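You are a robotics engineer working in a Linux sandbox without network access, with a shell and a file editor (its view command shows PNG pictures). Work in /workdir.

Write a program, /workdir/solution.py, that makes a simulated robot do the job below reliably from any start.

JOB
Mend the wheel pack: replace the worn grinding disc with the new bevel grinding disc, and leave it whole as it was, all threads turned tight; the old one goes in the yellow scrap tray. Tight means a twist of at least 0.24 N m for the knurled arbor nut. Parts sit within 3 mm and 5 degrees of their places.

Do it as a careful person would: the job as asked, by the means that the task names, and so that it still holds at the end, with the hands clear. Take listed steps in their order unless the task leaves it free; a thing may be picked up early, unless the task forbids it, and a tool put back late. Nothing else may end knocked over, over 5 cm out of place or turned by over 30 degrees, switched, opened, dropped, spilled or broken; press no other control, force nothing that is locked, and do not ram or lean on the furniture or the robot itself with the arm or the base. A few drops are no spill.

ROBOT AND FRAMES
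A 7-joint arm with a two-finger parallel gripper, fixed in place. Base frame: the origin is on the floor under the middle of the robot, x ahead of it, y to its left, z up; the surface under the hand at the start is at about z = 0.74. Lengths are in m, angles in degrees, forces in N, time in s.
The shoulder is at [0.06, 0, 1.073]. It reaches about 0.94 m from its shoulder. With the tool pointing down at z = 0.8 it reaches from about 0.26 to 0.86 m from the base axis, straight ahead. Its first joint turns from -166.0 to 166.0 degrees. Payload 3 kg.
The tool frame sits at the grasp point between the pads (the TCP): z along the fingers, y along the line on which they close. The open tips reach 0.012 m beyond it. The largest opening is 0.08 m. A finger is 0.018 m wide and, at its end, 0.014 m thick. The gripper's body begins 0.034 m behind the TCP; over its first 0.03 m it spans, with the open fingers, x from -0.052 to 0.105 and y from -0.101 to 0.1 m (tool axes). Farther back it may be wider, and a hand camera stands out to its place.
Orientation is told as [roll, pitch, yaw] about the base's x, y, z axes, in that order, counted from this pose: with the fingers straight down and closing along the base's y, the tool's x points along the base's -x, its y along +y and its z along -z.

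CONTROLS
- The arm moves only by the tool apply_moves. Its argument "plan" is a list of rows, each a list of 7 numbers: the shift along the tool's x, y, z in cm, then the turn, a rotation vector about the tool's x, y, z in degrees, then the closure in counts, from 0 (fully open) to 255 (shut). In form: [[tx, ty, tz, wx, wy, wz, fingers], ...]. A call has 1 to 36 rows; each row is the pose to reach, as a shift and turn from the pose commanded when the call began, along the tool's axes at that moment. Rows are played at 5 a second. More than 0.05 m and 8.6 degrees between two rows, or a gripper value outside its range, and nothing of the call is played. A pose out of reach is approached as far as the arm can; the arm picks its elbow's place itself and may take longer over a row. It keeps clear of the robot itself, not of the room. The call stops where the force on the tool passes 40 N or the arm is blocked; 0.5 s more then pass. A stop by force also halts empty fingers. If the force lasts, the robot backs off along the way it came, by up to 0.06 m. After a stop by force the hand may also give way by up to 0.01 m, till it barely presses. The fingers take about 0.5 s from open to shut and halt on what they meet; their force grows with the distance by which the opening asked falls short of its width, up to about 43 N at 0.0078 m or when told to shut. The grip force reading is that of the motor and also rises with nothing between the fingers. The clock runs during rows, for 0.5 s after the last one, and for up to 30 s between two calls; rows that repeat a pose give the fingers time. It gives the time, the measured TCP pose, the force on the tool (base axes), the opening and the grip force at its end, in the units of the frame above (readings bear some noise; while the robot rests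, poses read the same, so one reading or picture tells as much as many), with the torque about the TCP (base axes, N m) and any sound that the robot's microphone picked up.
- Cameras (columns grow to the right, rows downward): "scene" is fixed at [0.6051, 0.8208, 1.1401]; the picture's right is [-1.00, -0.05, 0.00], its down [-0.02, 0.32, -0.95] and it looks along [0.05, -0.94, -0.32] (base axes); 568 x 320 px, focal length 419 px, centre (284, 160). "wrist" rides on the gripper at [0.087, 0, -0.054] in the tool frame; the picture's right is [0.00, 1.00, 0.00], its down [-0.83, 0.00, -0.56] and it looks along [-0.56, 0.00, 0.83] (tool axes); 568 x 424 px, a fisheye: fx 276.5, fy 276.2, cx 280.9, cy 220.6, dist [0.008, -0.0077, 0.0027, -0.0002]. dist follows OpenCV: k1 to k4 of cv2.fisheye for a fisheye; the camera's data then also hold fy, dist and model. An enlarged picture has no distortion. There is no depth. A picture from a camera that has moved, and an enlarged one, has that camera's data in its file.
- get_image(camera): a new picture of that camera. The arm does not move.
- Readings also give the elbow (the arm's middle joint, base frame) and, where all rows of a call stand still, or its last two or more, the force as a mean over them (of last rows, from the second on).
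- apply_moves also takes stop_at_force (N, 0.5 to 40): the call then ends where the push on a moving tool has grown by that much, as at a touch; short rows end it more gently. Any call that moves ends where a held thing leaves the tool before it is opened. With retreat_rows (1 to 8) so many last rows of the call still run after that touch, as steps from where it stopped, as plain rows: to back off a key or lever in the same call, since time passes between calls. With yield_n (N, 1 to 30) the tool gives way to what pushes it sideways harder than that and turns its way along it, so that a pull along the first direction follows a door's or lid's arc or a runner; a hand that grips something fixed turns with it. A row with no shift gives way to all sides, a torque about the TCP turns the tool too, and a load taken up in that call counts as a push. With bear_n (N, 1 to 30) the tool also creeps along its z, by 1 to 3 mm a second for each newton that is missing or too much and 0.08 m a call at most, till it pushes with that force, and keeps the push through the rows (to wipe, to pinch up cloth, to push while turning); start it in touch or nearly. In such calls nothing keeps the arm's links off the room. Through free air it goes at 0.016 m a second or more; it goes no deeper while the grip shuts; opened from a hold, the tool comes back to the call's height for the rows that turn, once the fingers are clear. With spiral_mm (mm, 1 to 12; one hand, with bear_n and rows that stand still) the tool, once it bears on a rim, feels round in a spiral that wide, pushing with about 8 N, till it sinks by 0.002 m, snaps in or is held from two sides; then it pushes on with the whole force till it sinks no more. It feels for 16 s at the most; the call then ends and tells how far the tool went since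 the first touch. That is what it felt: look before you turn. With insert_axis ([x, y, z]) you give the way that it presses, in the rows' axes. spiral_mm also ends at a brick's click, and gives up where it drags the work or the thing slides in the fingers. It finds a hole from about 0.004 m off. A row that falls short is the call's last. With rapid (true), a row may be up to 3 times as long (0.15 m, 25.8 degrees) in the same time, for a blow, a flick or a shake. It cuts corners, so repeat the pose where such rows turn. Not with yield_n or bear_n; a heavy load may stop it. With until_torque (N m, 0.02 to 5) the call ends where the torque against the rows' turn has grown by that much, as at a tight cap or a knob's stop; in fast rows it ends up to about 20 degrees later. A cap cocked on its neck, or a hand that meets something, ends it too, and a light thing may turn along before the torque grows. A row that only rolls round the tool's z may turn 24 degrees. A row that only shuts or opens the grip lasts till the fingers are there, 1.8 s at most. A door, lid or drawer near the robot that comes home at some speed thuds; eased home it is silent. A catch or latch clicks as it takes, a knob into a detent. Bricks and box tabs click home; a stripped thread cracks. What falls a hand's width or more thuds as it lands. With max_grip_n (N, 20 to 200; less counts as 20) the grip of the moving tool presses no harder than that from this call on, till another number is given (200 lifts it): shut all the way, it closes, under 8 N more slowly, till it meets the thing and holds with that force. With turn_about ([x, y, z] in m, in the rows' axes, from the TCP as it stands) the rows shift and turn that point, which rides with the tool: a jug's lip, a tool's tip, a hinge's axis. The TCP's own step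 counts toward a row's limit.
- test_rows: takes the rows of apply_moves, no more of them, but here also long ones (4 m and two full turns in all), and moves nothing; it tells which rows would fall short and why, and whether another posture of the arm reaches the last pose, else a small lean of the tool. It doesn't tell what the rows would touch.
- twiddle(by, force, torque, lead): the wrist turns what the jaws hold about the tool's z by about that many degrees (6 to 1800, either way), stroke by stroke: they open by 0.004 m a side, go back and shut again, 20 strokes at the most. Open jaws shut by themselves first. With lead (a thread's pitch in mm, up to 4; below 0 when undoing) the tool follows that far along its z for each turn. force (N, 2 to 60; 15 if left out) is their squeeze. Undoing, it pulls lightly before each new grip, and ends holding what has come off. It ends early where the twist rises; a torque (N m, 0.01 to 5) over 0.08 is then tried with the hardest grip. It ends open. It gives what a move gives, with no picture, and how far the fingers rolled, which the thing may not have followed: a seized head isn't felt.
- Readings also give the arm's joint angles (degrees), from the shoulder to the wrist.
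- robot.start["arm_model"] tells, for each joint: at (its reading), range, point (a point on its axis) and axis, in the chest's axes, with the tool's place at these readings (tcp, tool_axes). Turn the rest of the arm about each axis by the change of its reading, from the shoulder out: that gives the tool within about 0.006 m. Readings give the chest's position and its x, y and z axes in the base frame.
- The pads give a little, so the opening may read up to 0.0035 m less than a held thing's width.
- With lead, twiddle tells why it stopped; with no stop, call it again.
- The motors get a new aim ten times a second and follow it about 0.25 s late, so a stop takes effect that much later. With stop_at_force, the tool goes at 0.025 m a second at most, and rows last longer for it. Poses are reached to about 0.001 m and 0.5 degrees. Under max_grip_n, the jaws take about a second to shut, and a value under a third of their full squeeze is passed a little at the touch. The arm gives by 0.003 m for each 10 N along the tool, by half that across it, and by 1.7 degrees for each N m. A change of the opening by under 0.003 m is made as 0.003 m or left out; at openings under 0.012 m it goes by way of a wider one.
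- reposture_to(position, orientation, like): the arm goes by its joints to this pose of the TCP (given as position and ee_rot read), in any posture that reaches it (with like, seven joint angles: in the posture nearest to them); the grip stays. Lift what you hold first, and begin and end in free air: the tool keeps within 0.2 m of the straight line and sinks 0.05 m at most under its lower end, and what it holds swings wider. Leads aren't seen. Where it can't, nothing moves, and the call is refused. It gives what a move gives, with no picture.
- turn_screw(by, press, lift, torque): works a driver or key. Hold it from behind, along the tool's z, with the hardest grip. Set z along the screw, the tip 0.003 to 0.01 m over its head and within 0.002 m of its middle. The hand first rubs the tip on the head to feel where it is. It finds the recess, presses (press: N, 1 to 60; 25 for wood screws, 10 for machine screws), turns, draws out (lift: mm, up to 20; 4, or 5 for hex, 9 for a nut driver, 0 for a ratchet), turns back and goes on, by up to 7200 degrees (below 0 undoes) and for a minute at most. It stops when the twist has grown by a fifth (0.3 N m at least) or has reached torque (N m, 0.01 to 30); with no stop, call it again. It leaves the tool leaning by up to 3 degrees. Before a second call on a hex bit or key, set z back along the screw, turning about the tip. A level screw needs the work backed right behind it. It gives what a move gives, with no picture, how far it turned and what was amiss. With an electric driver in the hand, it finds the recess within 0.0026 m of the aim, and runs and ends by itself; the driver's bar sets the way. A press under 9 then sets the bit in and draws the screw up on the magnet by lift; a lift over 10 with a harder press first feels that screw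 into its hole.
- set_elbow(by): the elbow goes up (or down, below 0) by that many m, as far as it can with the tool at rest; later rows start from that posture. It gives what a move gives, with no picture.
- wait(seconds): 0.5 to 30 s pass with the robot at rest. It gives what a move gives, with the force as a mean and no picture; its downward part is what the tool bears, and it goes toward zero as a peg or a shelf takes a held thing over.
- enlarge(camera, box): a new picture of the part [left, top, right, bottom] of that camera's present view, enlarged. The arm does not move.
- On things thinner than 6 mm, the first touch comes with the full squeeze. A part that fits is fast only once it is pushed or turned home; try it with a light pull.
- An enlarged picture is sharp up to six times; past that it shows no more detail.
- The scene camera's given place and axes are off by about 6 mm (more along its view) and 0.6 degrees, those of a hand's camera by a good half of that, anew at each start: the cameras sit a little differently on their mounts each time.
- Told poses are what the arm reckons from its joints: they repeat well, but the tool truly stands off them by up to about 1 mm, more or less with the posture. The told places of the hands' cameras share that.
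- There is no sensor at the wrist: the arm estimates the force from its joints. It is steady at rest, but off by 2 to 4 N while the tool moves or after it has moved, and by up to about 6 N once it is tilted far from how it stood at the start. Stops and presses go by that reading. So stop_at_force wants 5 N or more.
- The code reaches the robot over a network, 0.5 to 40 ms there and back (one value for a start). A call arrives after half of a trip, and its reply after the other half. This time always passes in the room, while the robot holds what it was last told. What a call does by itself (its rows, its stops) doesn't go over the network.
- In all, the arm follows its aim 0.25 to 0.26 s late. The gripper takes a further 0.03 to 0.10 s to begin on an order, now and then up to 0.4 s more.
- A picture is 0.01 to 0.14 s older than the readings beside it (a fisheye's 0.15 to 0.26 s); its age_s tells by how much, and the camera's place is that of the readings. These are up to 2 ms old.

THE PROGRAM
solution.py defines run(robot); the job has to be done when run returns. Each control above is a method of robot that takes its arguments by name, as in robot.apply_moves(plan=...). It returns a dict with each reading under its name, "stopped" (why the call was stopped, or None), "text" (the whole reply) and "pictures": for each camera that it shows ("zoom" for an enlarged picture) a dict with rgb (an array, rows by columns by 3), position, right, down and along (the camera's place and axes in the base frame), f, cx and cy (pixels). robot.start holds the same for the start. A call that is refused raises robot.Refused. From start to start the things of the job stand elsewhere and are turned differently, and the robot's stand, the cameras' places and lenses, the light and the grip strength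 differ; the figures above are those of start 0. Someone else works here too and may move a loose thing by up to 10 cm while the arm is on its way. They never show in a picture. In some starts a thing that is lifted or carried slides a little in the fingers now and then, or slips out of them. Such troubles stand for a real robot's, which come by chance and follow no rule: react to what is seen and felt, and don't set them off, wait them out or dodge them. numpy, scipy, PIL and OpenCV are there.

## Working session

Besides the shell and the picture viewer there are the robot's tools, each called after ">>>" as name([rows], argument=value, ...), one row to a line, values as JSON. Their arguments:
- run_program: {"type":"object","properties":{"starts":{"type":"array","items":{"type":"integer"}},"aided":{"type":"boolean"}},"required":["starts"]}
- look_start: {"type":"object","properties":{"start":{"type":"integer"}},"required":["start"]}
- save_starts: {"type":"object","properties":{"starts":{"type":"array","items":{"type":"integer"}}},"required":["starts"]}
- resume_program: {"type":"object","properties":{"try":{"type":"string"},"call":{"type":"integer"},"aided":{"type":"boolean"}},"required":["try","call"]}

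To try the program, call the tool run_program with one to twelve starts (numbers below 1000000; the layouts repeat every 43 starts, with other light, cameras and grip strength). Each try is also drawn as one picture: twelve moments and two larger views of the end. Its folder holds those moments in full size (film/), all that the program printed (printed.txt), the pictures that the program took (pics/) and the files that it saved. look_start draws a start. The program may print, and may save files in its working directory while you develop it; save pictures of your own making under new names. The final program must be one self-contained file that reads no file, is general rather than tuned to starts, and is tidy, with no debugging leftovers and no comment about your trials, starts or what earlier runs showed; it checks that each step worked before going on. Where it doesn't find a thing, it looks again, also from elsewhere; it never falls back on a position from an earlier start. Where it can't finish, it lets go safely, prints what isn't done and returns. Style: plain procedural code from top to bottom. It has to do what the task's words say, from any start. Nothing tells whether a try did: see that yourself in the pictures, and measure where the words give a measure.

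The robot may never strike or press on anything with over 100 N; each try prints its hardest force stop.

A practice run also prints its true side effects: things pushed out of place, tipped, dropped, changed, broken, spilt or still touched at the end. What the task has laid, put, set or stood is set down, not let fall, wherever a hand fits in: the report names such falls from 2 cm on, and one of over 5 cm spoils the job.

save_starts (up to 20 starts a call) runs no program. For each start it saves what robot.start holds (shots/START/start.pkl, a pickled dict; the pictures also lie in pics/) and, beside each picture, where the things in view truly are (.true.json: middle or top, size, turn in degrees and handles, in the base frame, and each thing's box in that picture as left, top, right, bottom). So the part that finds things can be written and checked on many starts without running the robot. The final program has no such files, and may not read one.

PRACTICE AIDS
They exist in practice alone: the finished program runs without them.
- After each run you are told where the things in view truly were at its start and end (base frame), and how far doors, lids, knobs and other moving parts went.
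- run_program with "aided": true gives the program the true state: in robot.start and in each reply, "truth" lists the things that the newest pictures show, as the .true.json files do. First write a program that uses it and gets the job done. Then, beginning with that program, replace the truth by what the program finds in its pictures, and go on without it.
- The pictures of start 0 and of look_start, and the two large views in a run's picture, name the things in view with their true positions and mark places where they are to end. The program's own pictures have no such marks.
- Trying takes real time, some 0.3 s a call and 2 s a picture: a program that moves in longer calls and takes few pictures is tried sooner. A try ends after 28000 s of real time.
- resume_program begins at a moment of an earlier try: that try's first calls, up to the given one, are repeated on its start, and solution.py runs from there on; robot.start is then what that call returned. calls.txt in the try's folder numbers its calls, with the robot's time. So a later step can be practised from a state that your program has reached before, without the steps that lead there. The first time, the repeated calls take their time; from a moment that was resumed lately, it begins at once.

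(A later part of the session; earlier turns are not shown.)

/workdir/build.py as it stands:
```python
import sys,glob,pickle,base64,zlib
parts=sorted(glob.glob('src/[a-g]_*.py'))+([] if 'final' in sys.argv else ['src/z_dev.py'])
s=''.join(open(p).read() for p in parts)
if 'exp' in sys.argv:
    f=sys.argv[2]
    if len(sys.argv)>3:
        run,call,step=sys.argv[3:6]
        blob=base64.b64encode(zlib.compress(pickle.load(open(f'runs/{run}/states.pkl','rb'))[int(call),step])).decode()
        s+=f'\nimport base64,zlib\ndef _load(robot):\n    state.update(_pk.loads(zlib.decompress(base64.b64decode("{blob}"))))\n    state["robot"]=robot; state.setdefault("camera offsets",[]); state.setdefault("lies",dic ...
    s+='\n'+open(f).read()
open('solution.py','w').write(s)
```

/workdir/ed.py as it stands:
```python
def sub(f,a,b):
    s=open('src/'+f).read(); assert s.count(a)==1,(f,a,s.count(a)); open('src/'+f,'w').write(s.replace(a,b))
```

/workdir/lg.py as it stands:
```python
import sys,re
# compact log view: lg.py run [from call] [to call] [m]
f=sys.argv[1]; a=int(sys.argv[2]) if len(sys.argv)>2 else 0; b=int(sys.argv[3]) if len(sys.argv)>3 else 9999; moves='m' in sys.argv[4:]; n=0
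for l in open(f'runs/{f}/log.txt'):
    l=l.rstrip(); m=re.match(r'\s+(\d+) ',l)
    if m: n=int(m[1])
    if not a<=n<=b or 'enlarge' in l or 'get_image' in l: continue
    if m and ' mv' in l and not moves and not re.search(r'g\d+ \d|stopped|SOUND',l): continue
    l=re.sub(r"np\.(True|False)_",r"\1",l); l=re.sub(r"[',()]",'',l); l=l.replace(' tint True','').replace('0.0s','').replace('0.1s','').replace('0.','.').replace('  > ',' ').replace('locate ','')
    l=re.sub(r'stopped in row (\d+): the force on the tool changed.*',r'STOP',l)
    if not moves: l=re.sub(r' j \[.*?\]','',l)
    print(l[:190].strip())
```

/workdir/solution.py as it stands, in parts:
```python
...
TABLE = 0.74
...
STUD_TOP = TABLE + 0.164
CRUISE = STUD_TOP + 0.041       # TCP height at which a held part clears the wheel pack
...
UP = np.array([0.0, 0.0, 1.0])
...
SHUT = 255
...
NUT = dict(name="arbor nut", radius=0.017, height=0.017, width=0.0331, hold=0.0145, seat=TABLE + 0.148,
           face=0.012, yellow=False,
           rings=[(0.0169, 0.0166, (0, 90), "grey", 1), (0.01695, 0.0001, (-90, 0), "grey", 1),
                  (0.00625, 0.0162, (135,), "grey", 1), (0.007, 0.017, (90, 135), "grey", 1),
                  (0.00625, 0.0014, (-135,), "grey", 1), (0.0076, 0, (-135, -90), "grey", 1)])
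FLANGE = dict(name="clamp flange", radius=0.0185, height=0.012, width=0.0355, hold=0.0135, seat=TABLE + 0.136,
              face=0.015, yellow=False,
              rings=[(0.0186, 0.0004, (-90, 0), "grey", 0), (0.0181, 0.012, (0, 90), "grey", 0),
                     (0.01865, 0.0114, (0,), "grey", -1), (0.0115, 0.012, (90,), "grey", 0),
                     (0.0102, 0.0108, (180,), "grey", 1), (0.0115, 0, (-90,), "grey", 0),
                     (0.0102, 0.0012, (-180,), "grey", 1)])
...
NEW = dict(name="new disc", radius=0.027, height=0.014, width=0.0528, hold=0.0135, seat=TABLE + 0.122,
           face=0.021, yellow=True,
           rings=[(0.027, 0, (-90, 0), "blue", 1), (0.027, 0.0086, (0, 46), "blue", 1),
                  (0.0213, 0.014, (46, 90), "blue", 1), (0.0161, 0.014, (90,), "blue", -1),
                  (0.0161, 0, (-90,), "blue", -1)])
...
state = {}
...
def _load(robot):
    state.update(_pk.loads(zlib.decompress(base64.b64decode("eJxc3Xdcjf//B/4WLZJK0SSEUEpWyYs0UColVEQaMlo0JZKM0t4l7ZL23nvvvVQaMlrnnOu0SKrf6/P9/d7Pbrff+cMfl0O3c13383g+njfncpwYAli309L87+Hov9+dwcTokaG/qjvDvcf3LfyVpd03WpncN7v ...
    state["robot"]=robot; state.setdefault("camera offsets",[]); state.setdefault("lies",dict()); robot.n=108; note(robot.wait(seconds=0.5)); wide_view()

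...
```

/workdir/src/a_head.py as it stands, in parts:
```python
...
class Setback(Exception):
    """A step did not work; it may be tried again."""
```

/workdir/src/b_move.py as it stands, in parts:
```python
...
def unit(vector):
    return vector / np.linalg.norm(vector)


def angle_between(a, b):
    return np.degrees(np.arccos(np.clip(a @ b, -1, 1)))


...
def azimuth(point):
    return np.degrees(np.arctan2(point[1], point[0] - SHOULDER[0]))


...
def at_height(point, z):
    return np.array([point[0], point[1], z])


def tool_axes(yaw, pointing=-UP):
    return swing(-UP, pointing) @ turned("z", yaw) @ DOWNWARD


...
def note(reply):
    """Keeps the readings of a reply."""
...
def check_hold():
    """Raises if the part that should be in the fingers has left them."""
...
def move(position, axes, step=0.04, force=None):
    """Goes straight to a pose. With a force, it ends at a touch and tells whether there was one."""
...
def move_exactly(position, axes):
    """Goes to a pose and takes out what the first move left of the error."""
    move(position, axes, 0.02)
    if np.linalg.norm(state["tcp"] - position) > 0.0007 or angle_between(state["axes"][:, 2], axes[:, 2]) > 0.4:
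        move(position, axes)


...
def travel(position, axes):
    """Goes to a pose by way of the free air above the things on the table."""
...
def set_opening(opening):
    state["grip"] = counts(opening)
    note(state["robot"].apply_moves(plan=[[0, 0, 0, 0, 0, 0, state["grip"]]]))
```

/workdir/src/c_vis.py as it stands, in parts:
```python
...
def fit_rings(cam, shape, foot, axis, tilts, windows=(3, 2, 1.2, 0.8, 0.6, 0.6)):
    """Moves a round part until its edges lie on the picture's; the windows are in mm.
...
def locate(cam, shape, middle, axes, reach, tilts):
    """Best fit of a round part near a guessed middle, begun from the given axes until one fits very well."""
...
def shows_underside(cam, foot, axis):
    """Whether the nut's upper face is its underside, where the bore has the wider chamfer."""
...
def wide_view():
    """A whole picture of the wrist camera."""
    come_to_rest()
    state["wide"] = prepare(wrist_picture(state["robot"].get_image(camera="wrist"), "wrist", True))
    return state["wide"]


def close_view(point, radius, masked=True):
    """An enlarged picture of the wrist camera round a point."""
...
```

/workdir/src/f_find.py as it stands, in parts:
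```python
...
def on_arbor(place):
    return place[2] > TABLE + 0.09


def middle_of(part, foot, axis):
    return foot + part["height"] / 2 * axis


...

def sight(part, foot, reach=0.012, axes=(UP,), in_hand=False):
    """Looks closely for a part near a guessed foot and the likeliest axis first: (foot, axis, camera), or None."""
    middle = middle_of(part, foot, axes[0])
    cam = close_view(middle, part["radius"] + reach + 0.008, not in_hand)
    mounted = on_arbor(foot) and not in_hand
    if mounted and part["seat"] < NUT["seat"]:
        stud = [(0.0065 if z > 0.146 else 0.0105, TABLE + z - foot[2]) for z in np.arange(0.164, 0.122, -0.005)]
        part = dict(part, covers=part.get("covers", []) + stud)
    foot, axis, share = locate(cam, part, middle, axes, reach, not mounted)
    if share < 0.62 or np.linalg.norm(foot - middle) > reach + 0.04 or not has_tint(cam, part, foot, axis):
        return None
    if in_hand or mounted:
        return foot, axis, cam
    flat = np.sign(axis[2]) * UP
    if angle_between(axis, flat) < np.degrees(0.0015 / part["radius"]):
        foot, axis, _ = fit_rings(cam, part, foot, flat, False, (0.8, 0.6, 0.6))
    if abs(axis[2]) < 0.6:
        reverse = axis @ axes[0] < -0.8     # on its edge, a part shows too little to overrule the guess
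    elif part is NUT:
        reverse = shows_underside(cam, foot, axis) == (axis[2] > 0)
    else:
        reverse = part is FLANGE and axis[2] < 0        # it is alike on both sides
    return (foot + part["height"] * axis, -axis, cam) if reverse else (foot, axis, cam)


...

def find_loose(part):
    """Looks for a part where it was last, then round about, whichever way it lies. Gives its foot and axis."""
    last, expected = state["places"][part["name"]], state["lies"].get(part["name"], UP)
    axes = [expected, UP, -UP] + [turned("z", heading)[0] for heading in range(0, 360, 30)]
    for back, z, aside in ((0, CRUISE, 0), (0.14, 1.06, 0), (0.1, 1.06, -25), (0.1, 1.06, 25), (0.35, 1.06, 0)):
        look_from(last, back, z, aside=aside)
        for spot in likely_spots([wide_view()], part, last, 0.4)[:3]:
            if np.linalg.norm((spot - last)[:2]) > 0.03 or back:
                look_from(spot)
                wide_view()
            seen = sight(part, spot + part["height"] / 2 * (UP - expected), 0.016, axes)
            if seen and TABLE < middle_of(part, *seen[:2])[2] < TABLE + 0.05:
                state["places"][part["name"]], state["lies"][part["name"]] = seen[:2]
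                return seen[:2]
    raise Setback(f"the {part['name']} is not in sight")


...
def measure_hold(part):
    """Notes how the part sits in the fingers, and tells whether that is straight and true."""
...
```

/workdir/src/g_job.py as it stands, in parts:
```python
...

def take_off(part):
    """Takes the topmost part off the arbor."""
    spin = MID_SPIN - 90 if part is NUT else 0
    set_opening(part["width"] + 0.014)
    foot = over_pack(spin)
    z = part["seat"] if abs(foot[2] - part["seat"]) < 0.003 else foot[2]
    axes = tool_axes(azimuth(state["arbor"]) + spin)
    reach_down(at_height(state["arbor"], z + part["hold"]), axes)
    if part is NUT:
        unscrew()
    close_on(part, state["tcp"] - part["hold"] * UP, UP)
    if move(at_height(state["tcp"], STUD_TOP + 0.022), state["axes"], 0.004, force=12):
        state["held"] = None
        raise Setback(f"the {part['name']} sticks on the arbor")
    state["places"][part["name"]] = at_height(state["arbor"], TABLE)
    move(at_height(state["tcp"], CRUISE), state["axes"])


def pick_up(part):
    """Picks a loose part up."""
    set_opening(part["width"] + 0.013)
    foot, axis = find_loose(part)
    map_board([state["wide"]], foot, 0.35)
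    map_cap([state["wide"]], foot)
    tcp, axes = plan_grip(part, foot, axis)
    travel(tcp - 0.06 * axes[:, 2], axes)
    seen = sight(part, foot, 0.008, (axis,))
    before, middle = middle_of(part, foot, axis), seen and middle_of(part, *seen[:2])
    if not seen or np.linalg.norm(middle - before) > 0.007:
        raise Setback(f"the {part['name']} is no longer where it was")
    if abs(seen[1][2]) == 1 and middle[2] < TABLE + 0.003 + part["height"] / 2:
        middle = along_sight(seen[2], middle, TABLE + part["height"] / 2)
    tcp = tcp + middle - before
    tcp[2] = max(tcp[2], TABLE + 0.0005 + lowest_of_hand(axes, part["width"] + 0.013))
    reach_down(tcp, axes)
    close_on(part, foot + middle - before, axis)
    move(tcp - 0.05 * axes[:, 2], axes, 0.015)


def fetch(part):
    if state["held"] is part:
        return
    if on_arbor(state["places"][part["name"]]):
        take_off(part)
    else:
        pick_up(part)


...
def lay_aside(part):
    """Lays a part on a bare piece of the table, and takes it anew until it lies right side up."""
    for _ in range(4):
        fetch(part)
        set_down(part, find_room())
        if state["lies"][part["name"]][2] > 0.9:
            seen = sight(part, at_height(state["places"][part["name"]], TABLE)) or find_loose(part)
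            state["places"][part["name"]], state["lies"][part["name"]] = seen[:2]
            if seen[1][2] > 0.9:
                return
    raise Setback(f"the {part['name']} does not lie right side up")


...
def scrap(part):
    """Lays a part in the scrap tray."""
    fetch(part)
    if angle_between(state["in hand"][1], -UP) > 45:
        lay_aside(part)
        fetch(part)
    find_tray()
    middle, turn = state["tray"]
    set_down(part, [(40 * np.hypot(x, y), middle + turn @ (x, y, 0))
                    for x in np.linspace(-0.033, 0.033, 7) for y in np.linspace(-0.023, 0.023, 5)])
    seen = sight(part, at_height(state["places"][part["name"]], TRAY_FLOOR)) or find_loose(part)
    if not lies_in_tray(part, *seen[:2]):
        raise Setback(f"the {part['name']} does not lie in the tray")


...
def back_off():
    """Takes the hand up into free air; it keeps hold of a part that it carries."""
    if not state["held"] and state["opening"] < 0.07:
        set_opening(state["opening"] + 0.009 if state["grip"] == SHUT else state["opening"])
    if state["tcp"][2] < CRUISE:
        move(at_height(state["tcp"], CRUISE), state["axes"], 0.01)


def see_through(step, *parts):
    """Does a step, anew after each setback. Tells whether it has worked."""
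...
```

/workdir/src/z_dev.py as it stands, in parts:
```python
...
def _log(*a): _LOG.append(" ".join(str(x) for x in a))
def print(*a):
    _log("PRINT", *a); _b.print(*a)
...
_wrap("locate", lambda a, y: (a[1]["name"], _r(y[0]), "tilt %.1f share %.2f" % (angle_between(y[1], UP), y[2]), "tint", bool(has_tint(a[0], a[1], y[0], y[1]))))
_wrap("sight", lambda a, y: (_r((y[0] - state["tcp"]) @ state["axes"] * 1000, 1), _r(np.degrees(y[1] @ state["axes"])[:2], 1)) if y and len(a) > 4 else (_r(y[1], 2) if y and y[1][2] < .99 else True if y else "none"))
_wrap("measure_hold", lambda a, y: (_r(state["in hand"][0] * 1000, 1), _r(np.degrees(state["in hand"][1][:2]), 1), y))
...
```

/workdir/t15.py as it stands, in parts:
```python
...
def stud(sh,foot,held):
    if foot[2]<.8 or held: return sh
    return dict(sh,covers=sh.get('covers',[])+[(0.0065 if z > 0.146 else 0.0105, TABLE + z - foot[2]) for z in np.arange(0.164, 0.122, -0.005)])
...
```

```bash
cd /workdir && python - <<'E'
from ed import sub
sub('g_job.py','''def fetch(part):
    if state["held"] is part:
        return
    if on_arbor(state["places"][part["name"]]):
''','''def fetch(part):
    if state["held"] is part:
        return
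    if on_arbor(state["places"][part["name"]]) or caught_on_pack(part):
''')
sub('f_find.py','''def find_loose(part):''','''def caught_on_pack(part):
    """Whether a part that slipped near the pack has come to rest on it; if so, its place is noted."""
    if np.linalg.norm((state["places"][part["name"]] - state["arbor"])[:2]) > 0.06:
        return False
    travel(at_height(state["arbor"], CRUISE), tool_axes(azimuth(state["arbor"])))
    for z in (part["seat"], STUD_TOP - 0.012, STUD_TOP):
        seen = sight(part, at_height(state["arbor"], z), 0.012, (UP, -UP), True)
        if seen and np.linalg.norm((seen[0] - state["arbor"])[:2]) < 0.012 and seen[0][2] > part["seat"] - 0.003:
            state["places"][part["name"]] = seen[0]
            return True
    return False


def find_loose(part):''')
E
cat > x4.py <<'E'
def drop(part,dx,dy,z):
    fetch(part); measure_hold(part)
    if angle_between(state["in hand"][1],-UP)>20: lay_aside(part); fetch(part)
    axes=tool_axes(azimuth(state["arbor"]))
    travel(at_height(state["arbor"],CRUISE)+axes@(dx/1000,dy/1000,0),axes); move_exactly(at_height(state["arbor"],z)+axes@(dx/1000,dy/1000,0),axes)
    _log("PUT DROP",part["name"],dx,dy,z)
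    set_opening(part["width"]+.012); state["robot"].wait(seconds=1.5)
    state["held"]=None; state["places"][part["name"]], state["lies"][part["name"]] = at_height(state["tcp"], TABLE), UP
    back_off()
    move(at_height(state["arbor"],.955),axes); close_view(at_height(state["arbor"],.89),.05); _log("SNAP",part["name"],"|",dx,dy,z)
def _run(robot):
    _load(robot)
    for part,drops in ((NEW,PLAN[0]),(FLANGE,PLAN[1]),(NUT,PLAN[2])):
        for d in drops:
            drop(part,*d)
            if not see_through(fetch,part): return
        if not see_through(*((screw_on,) if part is NUT else (mount,part))): return
PLAN=[[(0,0,.945),(3,1,.945),(-6,2,.93)],[(0,1,.945),(3,-2,.945),(-2,6,.93)],[(0,0,.945),(2,1,.945),(-4,0,.93)]]
E
python build.py exp x4.py 016_start0 108 mount && python -c "import solution" && echo ok
```

```text
ok
```

>>> resume_program(try="016_start0", call=108)

```text
start 0: the program ran to its end; ended at 407 s after 128 calls; force stops 0; side effects: none; picture: runs/026_start0/film.png
truly, at the start (base frame, m): grinding arbor middle [0.619, 0.014, 0.822], turned -79.0 degrees; blue spacer middle [0.619, 0.014, 0.792], turned -79.0 degrees; flat grinding disc middle [0.619, 0.014, 0.804], turned -79.0 degrees; red spacer middle [0.619, 0.014, 0.817], turned -79.0 degrees; conical grinding disc middle [0.619, 0.014, 0.834], turned -79.0 degrees; purple spacer middle [0.619, 0.014, 0.853], turned -79.0 degrees; bevel grinding disc middle [0.755, -0.247, 0.759], turned 98.0 degrees; clamp flange middle [0.619, 0.014, 0.882], turned -79.0 degrees; knurled arbor nut middle [0.619, 0.014, 0.896], turned -79.0 degrees; worn grinding disc middle [0.619, 0.014, 0.869], turned -79.0 degrees; yellow scrap tray top [0.613, 0.195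, 0.744], turned -117.0 degrees
truly, at the end (base frame, m): grinding arbor middle [0.619, 0.014, 0.822], turned -79.0 degrees; blue spacer middle [0.619, 0.014, 0.792], turned -79.0 degrees; flat grinding disc middle [0.619, 0.014, 0.804], turned -79.0 degrees; red spacer middle [0.619, 0.014, 0.817], turned -79.0 degrees; conical grinding disc middle [0.619, 0.014, 0.834], turned -79.0 degrees; purple spacer middle [0.619, 0.014, 0.853], turned -79.0 degrees; bevel grinding disc middle [0.617, 0.014, 0.885], turned 121.0 degrees; clamp flange middle [0.419, -0.087, 0.746], turned -94.0 degrees; knurled arbor nut middle [0.448, 0.014, 0.748], turned -37.0 degrees; worn grinding disc middle [0.612, 0.193, 0.751], turned -71.0 degrees; yellow scrap tray top [0.613, 0.195, 0.744], turned -117.0 degrees; scrap tray middle [0.613, 0.195, 0.754], turned -117.0 degrees
Setback: the new disc is not seen on the pack.
Setback: the new disc is not seen on the pack.
Setback: the new disc is not seen on the pack.
Setback: the new disc is not seen on the pack.
sim time 407.3 calls 236
```

```bash
cd /workdir && cat t20.py; python lg.py 026_start0 108 400 | grep -v "match_s\|test_rows\|likely" | cut -c1-130 | head -90
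```

```text
exec(open('t10.py').read())
import re
def snaps(run):
    L=open(f'runs/{run}/log.txt').read().split('\n'); zs=sorted(glob.glob(f'runs/{run}/pics/*zoom.png')); k=len(zs)-sum(' enlarge ' in l for l in L)-1; out=[]
    for l in L:
        if ' enlarge ' in l: k+=1
        if l.startswith('SNAP'):
            n,t,f,a,o=[x.strip() for x in l[5:].split('|')]; out.append(dict(name=n,tag=t,foot=np.array(eval(f)),axis=np.array(eval(a)),o=float(o),f=zs[k]))
    return out
P={p['name']:p for p in (NUT,FLANGE,WORN,NEW)}
def crop(i,gam=.7,size=None):
    c=rd(i['f'],i['o']); p=P[i['name']]; m=i['foot']+p['height']/2*i['axis']; u,v=project(c,m); r=c['f']*(size or p['radius']+.009)/np.linalg.norm(m-c['position'])
    im=cv2.warpAffine(c['rgb'][:,:,::-1],np.array([[200/r,0,200-u*200/r],[0,200/r,200-v*200/r]]),(400,400),flags=cv2.INTER_CUBIC)
    im=np.uint8(255*(im/255.)**gam); cv2.putText(im,i['f'].split('/')[-1][:3]+' '+i['tag']+' %.1f'%i['axis'][2],(5,30),0,1,(0,0,255),2); return im
if __name__=='__main__':
    S=snaps(sys.argv[1])[int(sys.argv[2]):int(sys.argv[3])]; print(len(S)); tile([crop(i) for i in S],int(sys.argv[4]),int(sys.argv[5]))
STEP pick_up [new disc] call 111
new disc [.7553 -.2474 .752] tilt 8.4 share .99
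sight [-.1 .11 .99]
plan_grip [.754 -.2459 .7654] spin -0 lean 8
new disc [.7554 -.2478 .7526] tilt 8.1 share 1.00
sight [-.1 .1 .99]
125 t314 mv7 g45 7 [.7538 -.2467 .7656] [-3.8 -7.6 -19.5] F [.6 1.0 .1] Tz -.09 o .0656 e.02
new disc [.7509 -.2424 .8024] tilt 8.2 share 1.00
sight [-.2 -.0 12.9] [-.2 .2]
measure_hold [.0 .0 13.1] [-.0 -.0] True
PUT DROP new disc 0 0 .945
STEP back_off [] call 135
SNAP new disc | 0 0 .945
new disc [.6185 .0145 .8632] tilt .2 share .89
sight [-.3 1.2 81.9] [.2 -.5] .2s
STEP take_off [new disc] call 143
new disc [.6186 .0146 .8633] tilt .0 share .99
over_pack [.6186 .0146 .8633] [.6194 .0146 .74]
148 t336 mv7 g42 7 [.6197 .0143 .8757] [.2 .0 1.7] F [.2 1.1 -.3] Tz -.07 o .0678 e-.00
150 t340 mv13 g255 12 [.62 .0141 .9259] [.3 .0 1.8] F [-.2 2.5 -3.0] Tz -.19 o .0528 e-.00
new disc [.6195 .0143 .9321] tilt .8 share .93
sight [.4 .2 13.0] [.6 .9]
measure_hold [.0 .0 13.1] [-.0 -.0] True
PUT DROP new disc 3 1 .945
STEP back_off [] call 158
SNAP new disc | 3 1 .945
new disc [.6189 .0144 .8798] tilt 19.6 share .99
sight [.9 -.7 65.1] [18.1 5.8]
STEP take_off [new disc] call 166
new disc [.6173 .0149 .8791] tilt .0 share .31
sight none
arbor_in [.62 .014 .74] .2s
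arbor_in [.62 .014 .74]
new disc [.618 .0148 .8773] tilt .0 share .29
sight none
arbor_in [.62 .014 .74]
arbor_in [.6213 .0133 .74] .2s
PRINT Setback: the new disc is not seen on the pack.
STEP back_off [] call 182
STEP take_off [new disc] call 183
new disc [.6194 .0147 .8742] tilt .0 share .31
sight none
arbor_in [.6213 .0147 .74]
arbor_in [.622 .014 .74]
new disc [.6276 .0143 .8748] tilt .0 share .25
sight none
arbor_in [.62 .014 .74]
arbor_in [.622 .014 .74] .2s
PRINT Setback: the new disc is not seen on the pack.
STEP back_off [] call 200
STEP take_off [new disc] call 201
new disc [.6195 .0147 .8739] tilt .0 share .24
sight none
arbor_in [.62 .014 .74]
arbor_in [.622 .014 .74]
new disc [.6216 .0142 .8687] tilt .0 share .27
sight none
arbor_in [.62 .014 .74]
arbor_in [.622 .014 .74]
PRINT Setback: the new disc is not seen on the pack.
STEP back_off [] call 218
STEP take_off [new disc] call 219
new disc [.6176 .0148 .8788] tilt .0 share .31
sight none
arbor_in [.62 .014 .74] .2s
arbor_in [.622 .014 .74] .2s
new disc [.6265 .0142 .8759] tilt .0 share .24
sight none
arbor_in [.6213 .0147 .74]
arbor_in [.622 .014 .74]
PRINT Setback: the new disc is not seen on the pack.
```

```bash
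cd /workdir && python - <<'E'
from ed import sub
sub('g_job.py',''' or caught_on_pack(part):''',''':''')
s=open('src/f_find.py').read()
a=s.index('def caught_on_pack'); b=s.index('def find_loose')
s=s[:a]+'''def caught_on_pack(part):
    """The foot and axis of a part that has fallen on to the pack, or None."""
    travel(at_height(state["arbor"], CRUISE), tool_axes(azimuth(state["arbor"])))
    wide_view()
    for z in (part["seat"], STUD_TOP - 0.016, STUD_TOP):
        seen = sight(part, at_height(state["arbor"], z), 0.012, (UP, -UP))
        if seen:
            middle = middle_of(part, *seen[:2])
            if np.linalg.norm((middle - state["arbor"])[:2]) < 0.012 and middle[2] > part["seat"] + 0.003:
                return seen[:2]
    return None


'''+s[b:]
open('src/f_find.py','w').write(s)
sub('f_find.py','''    axes = [expected, UP, -UP] + [''','''    caught = np.linalg.norm((last - state["arbor"])[:2]) < 0.06 and caught_on_pack(part)
    if caught:
        return caught
    axes = [expected, UP, -UP] + [''')
sub('f_find.py','''def sight(part, foot, reach=0.012, axes=(UP,), in_hand=False):
    """Looks closely for a part near a guessed foot and the likeliest axis first: (foot, axis, camera), or None."""
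    middle = middle_of(part, foot, axes[0])
    cam = close_view(middle, part["radius"] + reach + 0.008, not in_hand)
    mounted = on_arbor(foot) and not in_hand
    if mounted''','''def sight(part, foot, reach, axes=None, in_hand=False):
    """Looks closely for a part near a guessed foot: (foot, axis, camera), or None.

    It may lie along any of the given axes, the likeliest first; without them, it sits straight on the arbor.
    """
    mounted = axes is None
    axes = axes or [UP]
    middle = middle_of(part, foot, axes[0])
    cam = close_view(middle, part["radius"] + reach + 0.008, not in_hand)
    if mounted''')
sub('f_find.py','''    if abs(axis[2]) < 0.6:
        reverse = axis @ axes[0] < -0.8     # on its edge, a part shows too little to overrule the guess
    elif part is NUT:
        reverse = shows_underside(cam, foot, axis) == (axis[2] > 0)
    else:
        reverse = part is FLANGE and axis[2] < 0        # it is alike on both sides
''','''    from_high = abs(axis[2]) > 0.9 and abs(unit(cam["position"] - foot) @ axis) > 0.6
    if part is NUT and from_high and not on_arbor(foot):
        reverse = shows_underside(cam, foot, axis) == (axis[2] > 0)
    elif part is FLANGE and abs(axis[2]) > 0.6:
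        reverse = axis[2] < 0       # it is alike on both sides
    else:
        reverse = (part is NUT or abs(axis[2]) < 0.6) and axis @ axes[0] < -0.8     # too little shows to overrule the guess
''')
sub('g_job.py','''at_height(state["places"][part["name"]], TABLE)) or''','''at_height(state["places"][part["name"]], TABLE), 0.012, [UP]) or''')
sub('g_job.py','''TRAY_FLOOR)) or''','''TRAY_FLOOR), 0.012, [UP]) or''')
sub('g_job.py','''    move(tcp - 0.05 * axes[:, 2], axes, 0.015)
''','''    if on_arbor(foot):
        lift_off(part)
    else:
        move(tcp - 0.05 * axes[:, 2], axes, 0.015)
''')
sub('g_job.py','''    if move(at_height(state["tcp"], STUD_TOP + 0.022), state["axes"], 0.004, force=12):
        state["held"] = None
        raise Setback(f"the {part['name']} sticks on the arbor")
    state["places"][part["name"]] = at_height(state["arbor"], TABLE)
    move(at_height(state["tcp"], CRUISE), state["axes"])
''','''    lift_off(part)
''')
sub('g_job.py','''def take_off(part):''','''def lift_off(part):
    """Lifts the held part clear of the stud."""
    if move(at_height(state["tcp"], max(STUD_TOP + 0.022, state["tcp"][2])), state["axes"], 0.004, force=12):
        state["held"] = None
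        raise Setback(f"the {part['name']} sticks on the arbor")
    state["places"][part["name"]] = at_height(state["arbor"], TABLE)
    move(at_height(state["tcp"], CRUISE), state["axes"])


def take_off(part):''')
sub('z_dev.py','''if y and len(a) > 4 else''','''if y and len(a) > 4 and a[4] else''')
E
python build.py exp x4.py 016_start0 108 mount && python -c "import solution" && echo ok
```

```text
ok
```

>>> resume_program(try="016_start0", call=108)

```text
start 0: the program ran to its end; ended at 598 s after 315 calls; force stops 0; side effects: pack nut is still touched; picture: runs/027_start0/film.png
truly, at the start (base frame, m): grinding arbor middle [0.619, 0.014, 0.822], turned -79.0 degrees; blue spacer middle [0.619, 0.014, 0.792], turned -79.0 degrees; flat grinding disc middle [0.619, 0.014, 0.804], turned -79.0 degrees; red spacer middle [0.619, 0.014, 0.817], turned -79.0 degrees; conical grinding disc middle [0.619, 0.014, 0.834], turned -79.0 degrees; purple spacer middle [0.619, 0.014, 0.853], turned -79.0 degrees; bevel grinding disc middle [0.755, -0.247, 0.759], turned 98.0 degrees; clamp flange middle [0.619, 0.014, 0.882], turned -79.0 degrees; knurled arbor nut middle [0.619, 0.014, 0.896], turned -79.0 degrees; worn grinding disc middle [0.619, 0.014, 0.869], turned -79.0 degrees; yellow scrap tray top [0.613, 0.195, 0.744], turned -117.0 degrees
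truly, at the end (base frame, m): grinding arbor middle [0.619, 0.014, 0.822], turned -79.0 degrees; blue spacer middle [0.619, 0.014, 0.792], turned -79.0 degrees; flat grinding disc middle [0.619, 0.014, 0.804], turned -79.0 degrees; red spacer middle [0.619, 0.014, 0.817], turned -79.0 degrees; conical grinding disc middle [0.619, 0.014, 0.834], turned -79.0 degrees; purple spacer middle [0.619, 0.014, 0.853], turned -79.0 degrees; bevel grinding disc middle [0.619, 0.014, 0.869], turned -175.0 degrees; clamp flange middle [0.619, 0.014, 0.882], turned -79.0 degrees; knurled arbor nut middle [0.619, 0.014, 0.907], turned -43.0 degrees; worn grinding disc middle [0.612, 0.193, 0.751], turned -71.0 degrees; yellow scrap tray top [0.613, 0.195, 0.744], turned -117.0 degrees; scrap tray middle [0.613, 0.195, 0.754], turned -117.0 degrees; blue sealing cap middle [0.847, -0.025, 0.758], turned -100.0 degrees; peg board middle [0.737, -0.248, 0.752], turned -115.0 degrees; leaflet middle [1.001, 0.099, 0.873], turned -95.0 degrees
Setback: the arbor nut sticks on the arbor.
Setback: the arbor nut sticks on the arbor.
Setback: the arbor nut sticks on the arbor.
Setback: the arbor nut sticks on the arbor.
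sim time 597.6 calls 423
```

```bash
cd /workdir && python lg.py 027_start0 150 500 | grep -v "match_s\|test_rows\|likely\|SNAP\|STEP\|measure_hold\|^sight" | sed 's/ Tz.*e-*\.[0-9]*//; s/ t[0-9]* / /' | cut -c1-110 | head -120
```

```text
new disc [.6183 .0142 .8635] tilt .1 share .94
153 mv7 g45 7 [.6184 .0138 .8775] [.0 -.3 1.6] F [-.2 1.2 .1]
155 mv13 g255 12 [.6187 .0142 .9263] [.0 -.3 1.6] F [-.2 .8 -2.7]
new disc [.619 .0144 .9299] tilt .8 share .90 .2s
PUT DROP new disc 3 1 .945
new disc [.6189 .0142 .8802] tilt 19.9 share .99
plan_grip [.6144 .0153 .8929] spin -10 lean 20 .3s
new disc [.6189 .0143 .8797] tilt 19.9 share .94
179 mv7 g45 7 [.6147 .0159 .8928] [-1.7 -2.0 -8.2] F [-.5 .7 .1]
181 mv9 g255 12 [.6144 .0152 .9264] [-1.6 -19.9 -8.3] F [.1 .9 -3.0]
new disc [.6195 .0144 .932] tilt 2.1 share .92
PUT DROP new disc -6 2 .93
new disc [.6185 .0145 .8795] tilt 17.9 share .97
plan_grip [.621 .0112 .8924] spin -60 lean 18 .4s
new disc [.619 .0146 .8797] tilt 18.2 share 1.00
205 mv7 g45 7 [.6215 .0114 .8928] [-1.7 17.7 -58.9] F [1.0 .0 -.9]
207 mv9 g255 12 [.6213 .0114 .926] [-1.6 17.8 -58.9] F [-.3 .8 -3.6]
new disc [.6189 .0148 .9306] tilt 17.5 share .98
purple spacer [.6196 .0146 .8444] tilt .0 share .95
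over_pack [.6196 .0146 .8444] [.6199 .0146 .74]
new disc [.6196 .0137 .931] tilt .9 share .92
217 mv18 g255 8 [.6191 .0144 .8956] [.1 .0 1.4] F [.0 .2 -2.6] STOP
218 mv5 g255  [.6182 .0139 .8774] [.3 -1.0 1.7] F [-.7 .6 -.3] stopped in row 5: it sank and bears again or is
219 mv5 g255  [.6178 .0139 .8773] [.5 -1.5 1.7] F [1.9 .4 -1.7] stopped in row 5: it sank and bears again or i
220 mv5 g255  [.6185 .0141 .8773] [.5 -1.5 1.7] F [-3.1 -.1 1.4] stopped in row 5: it sank and bears again or 
221 mv5 g255  [.6177 .0139 .8773] [.6 -2.0 1.8] F [1.0 .5 -.6] stopped in row 5: it sank and bears again or is
new disc [.6182 .0144 .8631] tilt .0 share 1.00
over_pack [.6182 .0144 .8631] [.6189 .0144 .74]
clamp flange [.4193 -.0866 .7399] tilt .2 share .90 1.1s
plan_grip [.4193 -.0866 .7534] spin -0 lean 0
clamp flange [.4195 -.0865 .7406] tilt .2 share .95
239 mv7 g100 7 [.4199 -.0866 .7537] [.0 .1 -13.2] F [.1 2.3 -.8]
clamp flange [.4194 -.0861 .7903] tilt .2 share .83 .2s
PUT DROP clamp flange 0 1 .945
clamp flange [.6191 .0141 .8766] tilt .3 share .72
plan_grip [.6193 .0141 .89] spin 0 lean 0 .5s
clamp flange [.6193 .0142 .8768] tilt .4 share .79
266 mv7 g100 7 [.6196 .0138 .8898] [-.1 -.1 1.6] F [-.5 .6 -1.2]
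268 mv10 g255 12 [.619 .0139 .9263] [-.1 .0 1.6] F [.0 1.5 -4.8]
clamp flange [.6192 .0139 .932] tilt .3 share .84 .2s
PUT DROP clamp flange 3 -2 .945
clamp flange [.6196 .0147 .8767] tilt .3 share .72
plan_grip [.6197 .0146 .8901] spin 0 lean 0 .5s
clamp flange [.6194 .0145 .8764] tilt .5 share .79
293 mv7 g100 7 [.6192 .0146 .8887] [-.1 -.1 1.6] F [.7 2.3 -.3]
295 mv10 g255 12 [.619 .0143 .9261] [-.1 .2 1.6] F [.5 .9 -4.0]
clamp flange [.619 .0145 .9324] tilt .2 share .83 .2s
PUT DROP clamp flange -2 6 .93
clamp flange [.6192 .0143 .8766] tilt .3 share .71
plan_grip [.6194 .0142 .8899] spin -0 lean 0 .6s
clamp flange [.619 .0141 .8767] tilt .5 share .78
319 mv7 g100 7 [.6194 .0141 .8899] [-.1 -.2 1.5] F [-.7 .0 .1]
321 mv10 g255 12 [.6188 .0142 .9258] [.2 -.2 1.5] F [-.9 -.5 -2.4]
clamp flange [.6192 .0141 .9316] tilt .3 share .86 .2s
new disc [.6183 .0145 .863] tilt .0 share 1.00
over_pack [.6183 .0145 .863] [.6189 .0145 .74]
clamp flange [.6193 .0141 .9317] tilt .3 share .88 .2s
330 mv13 g255 8 [.6193 .0144 .89] [-.2 .2 1.5] F [.8 1.2 .3] STOP
clamp flange [.6193 .0143 .8765] tilt .0 share .84
over_pack [.6193 .0143 .8765] [.6197 .0143 .74]
arbor nut [.4478 .0142 .7413] tilt 1.4 share .83 .8s
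plan_grip [.4479 .0143 .755] spin 0 lean 0
arbor nut [.4485 .0141 .7401] tilt .7 share .98
347 mv7 g108 7 [.4485 .0144 .7546] [.3 -.1 2.0] F [-1.3 -.1 .2]
arbor nut [.4498 .0144 .7909] tilt .5 share 1.00
PUT DROP arbor nut 0 0 .945
arbor nut [.6196 .0142 .8988] tilt .5 share 1.00
plan_grip [.6198 .0143 .9132] spin 0 lean 0 .4s
arbor nut [.6192 .0142 .8986] tilt .6 share .95
375 mv7 g108 7 [.6196 .0141 .9128] [-.1 .0 1.6] F [-1.2 1.4 -.8]
377 mv4 g255 12 [.6197 .0142 .9126] [.0 .0 1.7] F [1.1 1.4 -.8] STOP
PRINT Setback: the arbor nut sticks on the arbor.
arbor nut [.6194 .0145 .8984] tilt .5 share 1.00
plan_grip [.6195 .0145 .9128] spin 0 lean 0 .4s
arbor nut [.6193 .0147 .8985] tilt .7 share .95
391 mv7 g108 7 [.6201 .0148 .9133] [.0 -.2 1.7] F [-1.8 1.3 -1.4]
393 mv4 g255 12 [.6189 .0143 .9129] [.0 -.2 1.7] F [-.6 -.1 -1.3] STOP
PRINT Setback: the arbor nut sticks on the arbor.
arbor nut [.6194 .0144 .8987] tilt .5 share 1.00
plan_grip [.6196 .0144 .9131] spin 0 lean 0 .4s
arbor nut [.619 .0143 .8986] tilt .8 share .97
406 mv7 g108 7 [.619 .0139 .9131] [.0 .4 1.2] F [.3 1.9 -1.5]
408 mv4 g255 12 [.619 .014 .9133] [.0 .3 1.3] F [1.5 1.8 -1.7] STOP
PRINT Setback: the arbor nut sticks on the arbor.
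arbor nut [.6194 .0143 .8987] tilt .4 share .99
plan_grip [.6195 .0143 .9131] spin 0 lean 0 .4s
arbor nut [.619 .0141 .8984] tilt .7 share .95
421 mv7 g108 7 [.619 .0143 .9124] [.0 -.1 1.3] F [.9 1.1 1.1]
423 mv4 g255 12 [.619 .014 .9123] [.0 -.1 1.3] F [.6 1.1 1.0] STOP
PRINT Setback: the arbor nut sticks on the arbor.
```

```bash
cd /workdir && python - <<'E'
from ed import sub
sub('f_find.py','''    if mounted and part["seat"] < NUT["seat"]:
        stud = [(0.0065 if z > 0.146 else 0.0105, TABLE + z - foot[2]) for z in np.arange(0.164, 0.122, -0.005)]
        part = dict(part, covers=part.get("covers", []) + stud)
    foot, axis, share = locate(cam, part, middle, axes, reach, not mounted)
''','''    shape = part
    if on_arbor(foot) and not in_hand and part["seat"] < NUT["seat"]:
        stud = [(0.0065 if z > 0.146 else 0.0105, TABLE + z - foot[2]) for z in np.arange(0.164, 0.122, -0.005)]
        shape = dict(part, covers=part.get("covers", []) + stud)
    foot, axis, share = locate(cam, shape, middle, axes, reach, not mounted)
''')
sub('f_find.py','''fit_rings(cam, part, foot, flat, False''','''fit_rings(cam, shape, foot, flat, False''')
sub('g_job.py','''    foot, axis = find_loose(part)
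    map_board''','''    foot, axis = find_loose(part)
    if on_arbor(foot) and axis[2] > 0.99 and foot[2] < STUD_TOP - 0.002:
        state["places"][part["name"]] = foot
        take_off(part)
        return
    map_board''')
sub('g_job.py','''    for _ in range(4):
        if state["tcp"][2] - offset[2] > rest + 0.002:
            note(state["robot"].apply_moves(plan=[[0, 0, 0, 0, 0, 0, SHUT]] * 5, bear_n=8, spiral_mm=2))
            check_hold()
    if state["tcp"][2] - offset[2] > rest + 0.003:
        raise Setback(f"the {part['name']} did not go down on the arbor")
''','''    for _ in range(4):
        if state["tcp"][2] - offset[2] < rest + 0.003:
            return
        note(state["robot"].apply_moves(plan=[[0, 0, 0, 0, 0, 0, SHUT]] * 5, bear_n=8, spiral_mm=2))
        check_hold()
    raise Setback(f"the {part['name']} did not go down on the arbor")
''')
E
sed -i 's/^PLAN=.*/PLAN=[[(14,3,.945)],[(-9,5,.945),(3,-14,.945)],[(0,0,.945),(2,1,.945),(-4,0,.93),(0,8,.93)]]/' x4.py
python build.py exp x4.py 016_start0 108 mount && python -c "import solution" && echo ok
```

```text
ok
```

>>> resume_program(try="016_start0", call=108)

```text
start 0: the program ran to its end; ended at 888 s after 479 calls; force stops 0; side effects: pack flange was dropped, not set down; pack nut was dropped, not set down; picture: runs/028_start0/film.png
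truly, at the start (base frame, m): grinding arbor middle [0.619, 0.014, 0.822], turned -79.0 degrees; blue spacer middle [0.619, 0.014, 0.792], turned -79.0 degrees; flat grinding disc middle [0.619, 0.014, 0.804], turned -79.0 degrees; red spacer middle [0.619, 0.014, 0.817], turned -79.0 degrees; conical grinding disc middle [0.619, 0.014, 0.834], turned -79.0 degrees; purple spacer middle [0.619, 0.014, 0.853], turned -79.0 degrees; bevel grinding disc middle [0.755, -0.247, 0.759], turned 98.0 degrees; clamp flange middle [0.619, 0.014, 0.882], turned -79.0 degrees; knurled arbor nut middle [0.619, 0.014, 0.896], turned -79.0 degrees; worn grinding disc middle [0.619, 0.014, 0.869], turned -79.0 degrees; yellow scrap tray top [0.613, 0.195, 0.744], turned -117.0 degrees
truly, at the end (base frame, m): grinding arbor middle [0.624, -0.004, 0.822], turned -2.0 degrees; blue spacer middle [0.624, -0.004, 0.792], turned -7.0 degrees; flat grinding disc middle [0.624, -0.004, 0.804], turned -7.0 degrees; red spacer middle [0.624, -0.004, 0.817], turned -7.0 degrees; conical grinding disc middle [0.624, -0.004, 0.834], turned -7.0 degrees; purple spacer middle [0.624, -0.004, 0.853], turned -7.0 degrees; bevel grinding disc middle [0.624, -0.004, 0.869], turned 177.0 degrees; clamp flange middle [0.624, -0.004, 0.882], turned -16.0 degrees; knurled arbor nut middle [0.446, -0.005, 0.756], turned -21.0 degrees; worn grinding disc middle [0.612, 0.193, 0.751], turned -71.0 degrees; yellow scrap tray top [0.613, 0.195, 0.744], turned -117.0 degrees; scrap tray middle [0.613, 0.195, 0.754], turned -117.0 degrees; peg board middle [0.737, -0.248, 0.752], turned -115.0 degrees; blue sealing cap middle [0.847, -0.025, 0.758], turned -100.0 degrees
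Setback: the new disc sat askew in the fingers.
Setback: the nut does not turn (the grip shut on nothing).
pick_up(part)
    ~~~~~~~^^^^^^
  File "solution.py", line 1391, in g
    y = f(*a, **k)
  File "solution.py", line 1143, in pick_up
    raise Setback(f"the {part['name']} is no longer where it was")
<run_path>.Setback: the arbor nut is no longer where it was

sim time 887.8 calls 587
```

```bash
cd /workdir && python lg.py 028_start0 130 700 | grep -v "match_s\|test_rows\|SNAP\|STEP\|measure_hold\|mv7 g" | sed 's/ Tz.*e-*\.[0-9]*//; s/ t[0-9]* / /; s/ j \[.*\]//; s/ *\.[0-9]s$//' | cut -c1-150 | head -170
```

```text
new disc [.7499 -.2423 .8022] tilt 8.4 share .99
sight [-.0 .4 13.0] [.3 -.7]
PUT DROP new disc 14 3 .945
new disc [.6053 .0173 .8571] tilt 1.4 share .30 tint False
sight none
new disc [.6167 .0003 .9025] tilt 175.6 share .08 tint False
sight none
new disc [.6275 .0157 .927] tilt 176.5 share .05 tint False
sight none
likely_spots [[.606 .179 .742]]
new disc [.6113 .1937 .7456] tilt 1.4 share .46 tint False
sight none
likely_spots [[.428 .041 .742] [.6 .181 .742]]
new disc [.4299 .0366 .7535] tilt 24.9 share .97
sight [-.26 .33 .91]
plan_grip [.4276 .0411 .7687] spin -33 lean 12
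new disc [.4304 .0369 .7526] tilt 26.2 share 1.00
sight [-.27 .35 .9]
new disc [.4337 .0467 .8005] tilt 24.9 share .89
sight [-3.8 .2 16.0] [19.8 -.2]
new disc [.4436 .0097 .929] tilt 19.6 share 1.00
sight [-3.5 .1 16.1] [19.4 -.0]
plan_release [.4508 .1144 .7573] spin 0 lean 20
190 mv15 g255 6 [.451 .1142 .7572] [-.1 19.6 16.4] F [-.8 1.9 .3] STOP
new disc [.4491 .114 .741] tilt .5 share 1.00
PRINT Setback: the new disc sat askew in the fingers.
likely_spots [[.447 .112 .742] [.595 .196 .742]]
new disc [.4489 .1139 .7406] tilt .4 share 1.00
plan_grip [.4488 .1139 .7543] spin -0 lean 0
new disc [.4492 .1137 .7411] tilt .3 share 1.00
new disc [.4484 .1131 .7898] tilt .4 share .83
sight [1.2 .4 13.1] [.4 .1]
purple spacer [.6189 .0144 .8443] tilt .0 share .99
over_pack [.6189 .0144 .8443] [.619 .0144 .74]
new disc [.6174 .0137 .932] tilt .4 share .93
sight [1.3 .3 12.9] [.2 .2]
220 mv17 g255 8 [.6202 .0142 .8758] [-.2 -.4 1.8] F [1.3 .6 4.4]
new disc [.618 .0141 .863] tilt .0 share 1.00
over_pack [.618 .0141 .863] [.6186 .0141 .74]
likely_spots [[.415 -.091 .742] [.445 .009 .742] [.623 .029 .742] [.689 .059 .742]]
clamp flange [.4191 -.0864 .7398] tilt .2 share .90 1
plan_grip [.4191 -.0864 .7532] spin -0 lean 0
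clamp flange [.4196 -.0866 .7401] tilt .2 share .96
clamp flange [.4195 -.0867 .7905] tilt .5 share .81
sight [.2 .1 12.5] [-.5 .3]
PUT DROP clamp flange -9 5 .945
clamp flange [.6157 .0143 .8752] tilt 1.1 share .35
sight none
clamp flange [.6064 .0118 .8916] tilt 168.4 share .38 tint False
sight none
clamp flange [.6159 .0125 .9345] tilt 172.8 share .20
sight none
likely_spots [[.604 .021 .742] [.814 .073 .742] [.834 -.025 .742] [.684 .011 .742]]
clamp flange [.6196 .022 .7341] tilt 92.7 share .30 1
sight none 1
clamp flange [.8262 .0839 .7399] tilt .2 share .93
plan_grip [.8262 .0839 .7534] spin -30 lean 0
clamp flange [.8266 .0837 .7403] tilt .2 share .95
clamp flange [.8264 .0835 .791] tilt .6 share .73
sight [.3 -.1 12.4] [-.1 -.5]
PUT DROP clamp flange 3 -14 .945
clamp flange [.6067 .0118 .8914] tilt 169.5 share .42 tint False
sight none
clamp flange [.6119 .0142 .89] tilt 169.3 share .24 tint False
sight none
clamp flange [.6134 .0098 .9364] tilt 168.8 share .26
sight none
likely_spots [[.611 .016 .742] [.595 -.154 .742] [.835 -.024 .742] [.693 .026 .742]]
clamp flange [.6197 .0257 .745] tilt 92.7 share .29 1
sight none 1
clamp flange [.5941 -.1583 .7399] tilt .4 share .90 1
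plan_grip [.5941 -.1582 .7534] spin -0 lean 0
clamp flange [.5945 -.1586 .7406] tilt .2 share .94
clamp flange [.5948 -.158 .7906] tilt .8 share .77
sight [.7 .2 12.6] [-.4 -.1]
new disc [.6183 .0145 .8633] tilt .0 share 1.00
over_pack [.6183 .0145 .8633] [.6191 .0145 .74]
clamp flange [.6189 .0133 .9323] tilt .3 share .83
sight [.6 .2 12.4] [-.5 -.0]
335 mv13 g255 8 [.6197 .0143 .8893] [-.1 -.2 1.3] F [.4 1.3 1.4] STOP
clamp flange [.6191 .0145 .8764] tilt .0 share .88
over_pack [.6191 .0145 .8764] [.6193 .0145 .74]
likely_spots [[.446 .012 .742] [.622 .022 .742] [.548 .012 .742] [.614 .196 .742]]
arbor nut [.4477 .0142 .7413] tilt 1.2 share .80
plan_grip [.4478 .0142 .7551] spin -0 lean 0
arbor nut [.4483 .0139 .7401] tilt .7 share .96
arbor nut [.4484 .0139 .7903] tilt .1 share .99
sight [-.3 .2 14.2] [.0 -.1]
PUT DROP arbor nut 0 0 .945
arbor nut [.6195 .0144 .8988] tilt .4 share 1.00
arbor nut [.6211 .0123 .8971] tilt .0 share .77
over_pack [.6211 .0123 .8971] [.6211 .0123 .74]
379 twiddle {by: -720 force: 30 lead: -1.75 torque: 1.0} [.6158 .0106 .9205] [-.1 .0 -133.6] F [-.6 .7 -3.1] o .0336 e-.08 -27.0 it has come off its t
381 mv2 g255 12 [.6155 .01 .9261] [-.1 -.1 -133.5] F [-1.0 .8 -2.0]
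arbor nut [.617 .0116 .9298] tilt .2 share .99
sight [2.2 -.0 15.1] [-.3 -.1]
PUT DROP arbor nut 2 1 .945
arbor nut [.6172 .0127 .8988] tilt .5 share .99
arbor nut [.6189 .0111 .8969] tilt .0 share .71
over_pack [.6189 .0111 .8969] [.6189 .0111 .74]
409 twiddle {by: -720 force: 30 lead: -1.75 torque: 1.0} [.621 -.0212 .9181] [.7 -.6 -115.1] F [-4.9 -6.8 4.8] o .0 e-.27 -72.0 the grip shut on nothi
PRINT Setback: the nut does not turn the grip shut on nothing.
414 reposture_to {position: [.5097369647346278 -.015383840589532967 1.06] orientation: [0 0 np.float64-1.9591131491686422] like: [np.float64-1.9591131
arbor nut [.6146 .0083 .8936] tilt .0 share .41
sight none
arbor nut [.6146 .0041 .888] tilt .0 share .42
sight none
arbor_in [.626 -.006 .74]
arbor_in [.6267 -.0027 .74]
arbor nut [.6265 -.0052 .8967] tilt .0 share .74
over_pack [.6265 -.0052 .8967] [.6265 -.0052 .74]
431 twiddle {by: -720 force: 30 lead: -1.75 torque: 1.0} [.6239 -.0034 .9178] [.1 .0 -135.5] F [-.1 .6 -4.8] o .0336 e-.08 -45.0 it has come off its t
433 mv3 g255 12 [.6238 -.0037 .9267] [.1 .0 -135.6] F [-.6 .7 -3.3]
arbor nut [.6238 -.0035 .9319] tilt .2 share 1.00
sight [-.0 .1 13.2] [-.2 -.0]
PUT DROP arbor nut -4 0 .93
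arbor nut [.6245 -.0034 .8832] tilt 9.8 share .40
sight none
arbor nut [.6247 -.0033 .8831] tilt 8.6 share .40
sight none
arbor nut [.632 -.0122 .9266] tilt 171.0 share .31
sight none
likely_spots [[.615 -.021 .742] [.613 .009 .742] [.835 -.025 .742] [.723 -.003 .742]]
arbor nut [.6209 -.0361 .7548] tilt 92.4 share .31
sight none
arbor nut [.6324 .027 .7561] tilt 88.3 share .47
sight none
arbor nut [.8565 -.0214 .7471] tilt 168.3 share .33
sight none
likely_spots [[.615 -.017 .742] [.831 -.025 .742] [.613 .197 .742] [.753 -.009 .742]]
arbor nut [.6037 -.0095 .7733] tilt 79.9 share .41
sight none
arbor nut [.8461 -.0226 .7623] tilt 95.1 share .21
sight none
arbor nut [.6304 .2183 .7245] tilt 87.9 share .39
sight none
likely_spots [[.621 -.003 .742] [.833 -.027 .742] [.833 -.137 .742] [.999 .303 .742]]
arbor nut [.6162 -.0192 .7371] tilt 88.8 share .29
sight none
arbor nut [.8575 -.0274 .7482] tilt 91.4 share .31
sight none
arbor nut [.8464 -.1344 .7548] tilt 9.2 share .34
sight none 1
likely_spots [[.621 -.003 .742] [.833 -.019 .742] [.865 -.145 .742] [.841 -.119 .742]]
arbor nut [.6267 -.0126 .7709] tilt 92.5 share .34
sight none
arbor nut [.8468 -.0221 .7602] tilt 93.6 share .24
sight none
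arbor nut [.8578 -.1362 .7419] tilt 3.9 share .81
sight [-.0 -.0 -1.0]
plan_grip [.8565 -.1366 .7565] spin 30 lean 15
525 set_elbow {by: .3} [.8422 -.1414 .9441] [.2 -14.8 2.0] F [1.1 -.4 -2.2] o .0454 e-.04 None None
arbor nut [.8583 -.1366 .758] tilt 178.6 share .99
sight [-.0 -.0 -1.0]
plan_release [.4577 -.0063 .7567] spin 140 lean 15
543 mv15 g255 6 [.4582 -.0059 .7557] [.0 -14.3 139.1] F [-.7 -.3 .8] STOP
likely_spots [[.455 -.007 .742] [.627 .003 .742] [.557 .013 .742] [.563 -.037 .742]]
arbor nut [.4567 -.0052 .7439] tilt 4.4 share .72
sight [-.0 -.0 -1.0]
plan_grip [.4595 -.0092 .7586] spin 121 lean 33
arbor nut [.4581 -.0064 .7581] tilt 179.1 share .90
sight [-.0 -.0 -1.0]
plan_release [.4469 .0058 .7644] spin 68 lean 60 1
573 mv15 g255 6 [.4471 .006 .7628] [.0 59.9 69.2] F [-.4 1.5 -.3] STOP
likely_spots [[.441 -.007 .742] [.629 .005 .742] [.555 .003 .742] [.565 -.039 .742]]
arbor nut [.4527 .0035 .7476] tilt 89.0 share .67
sight [-.37 -.93 .02]
plan_grip [.449 -.0058 .7527] spin 69 lean 0
arbor nut [.4497 .0036 .7567] tilt 89.8 share .92
sight [-.37 -.93 .0]
```

```bash
cd /workdir && python - <<'E'
import glob,re
sh=[]
for f in sorted(glob.glob('runs/01[67]_*/log.txt'))+['runs/024_start17/log.txt']:
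    o=[]
    for l in open(f):
        m=re.search(r"locate \('arbor nut', \[(\S+), (\S+), (\S+)\], 'tilt 0.0 share (\S+)'",l)
        if m and .87<float(m[3])<.91: o.append(m[4][-2:] if m[4]!='1.00' else '100')
    print(f[5:-8],' '.join(o))
E
grep -h twiddle runs/017_*/log.txt | grep -o "'by': [-0-9]*\|o 0\.[0-9]*\| e-*0\.[0-9]* .*" | paste - - - | cut -c1-110 | sort | uniq -c | sort -rn | awk '{$1=$1};1' | cut -d' ' -f3,7- | sort | uniq -c | sort -rn | head -20
```

```text
016_start0 
017_start1 84 92 94 99 99 100 79 76 72 75 75
017_start15 95 89 98 94 100 100 93 96 100
017_start17 84 90 97 100 100 100
017_start2 98 98 97 100 100 100 99 97 99
017_start28 100 94 97 100 100 100 94 98 100
017_start41 92 97 94 92 99 99 98 98 99
017_start42 89 91 86 99 100 99 98 81 100
017_start6 97 96 95 100 100 100
024_start17 87 90 97 100 100 100 100 91 98
     15 -720 -720.0 None
      8 720 720.0 None
      3 720 675.0 the twist at the wrist rose to the torque asked for
      3 -720 -250.0 it has come off its thread and is still held
      2 -720 -260.0 it has come off its thread and is still held
      1 699 699.0 None
      1 637 637.0 None
      1 621 620.0 None
      1 617 617.0 None
      1 596 596.0 None
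      1 576 576.0 None
      1 555 555.0 None
      1 310 135.0 the twist at the wrist rose to the torque asked for
      1 180 64.0 the twist at the wrist rose to the torque asked for
      1 -720 -610.0 it has come off its thread and is still held
      1 -720 -270.0 it has come off its thread and is still held
      1 -720 -240.0 it has come off its thread and is still held
```

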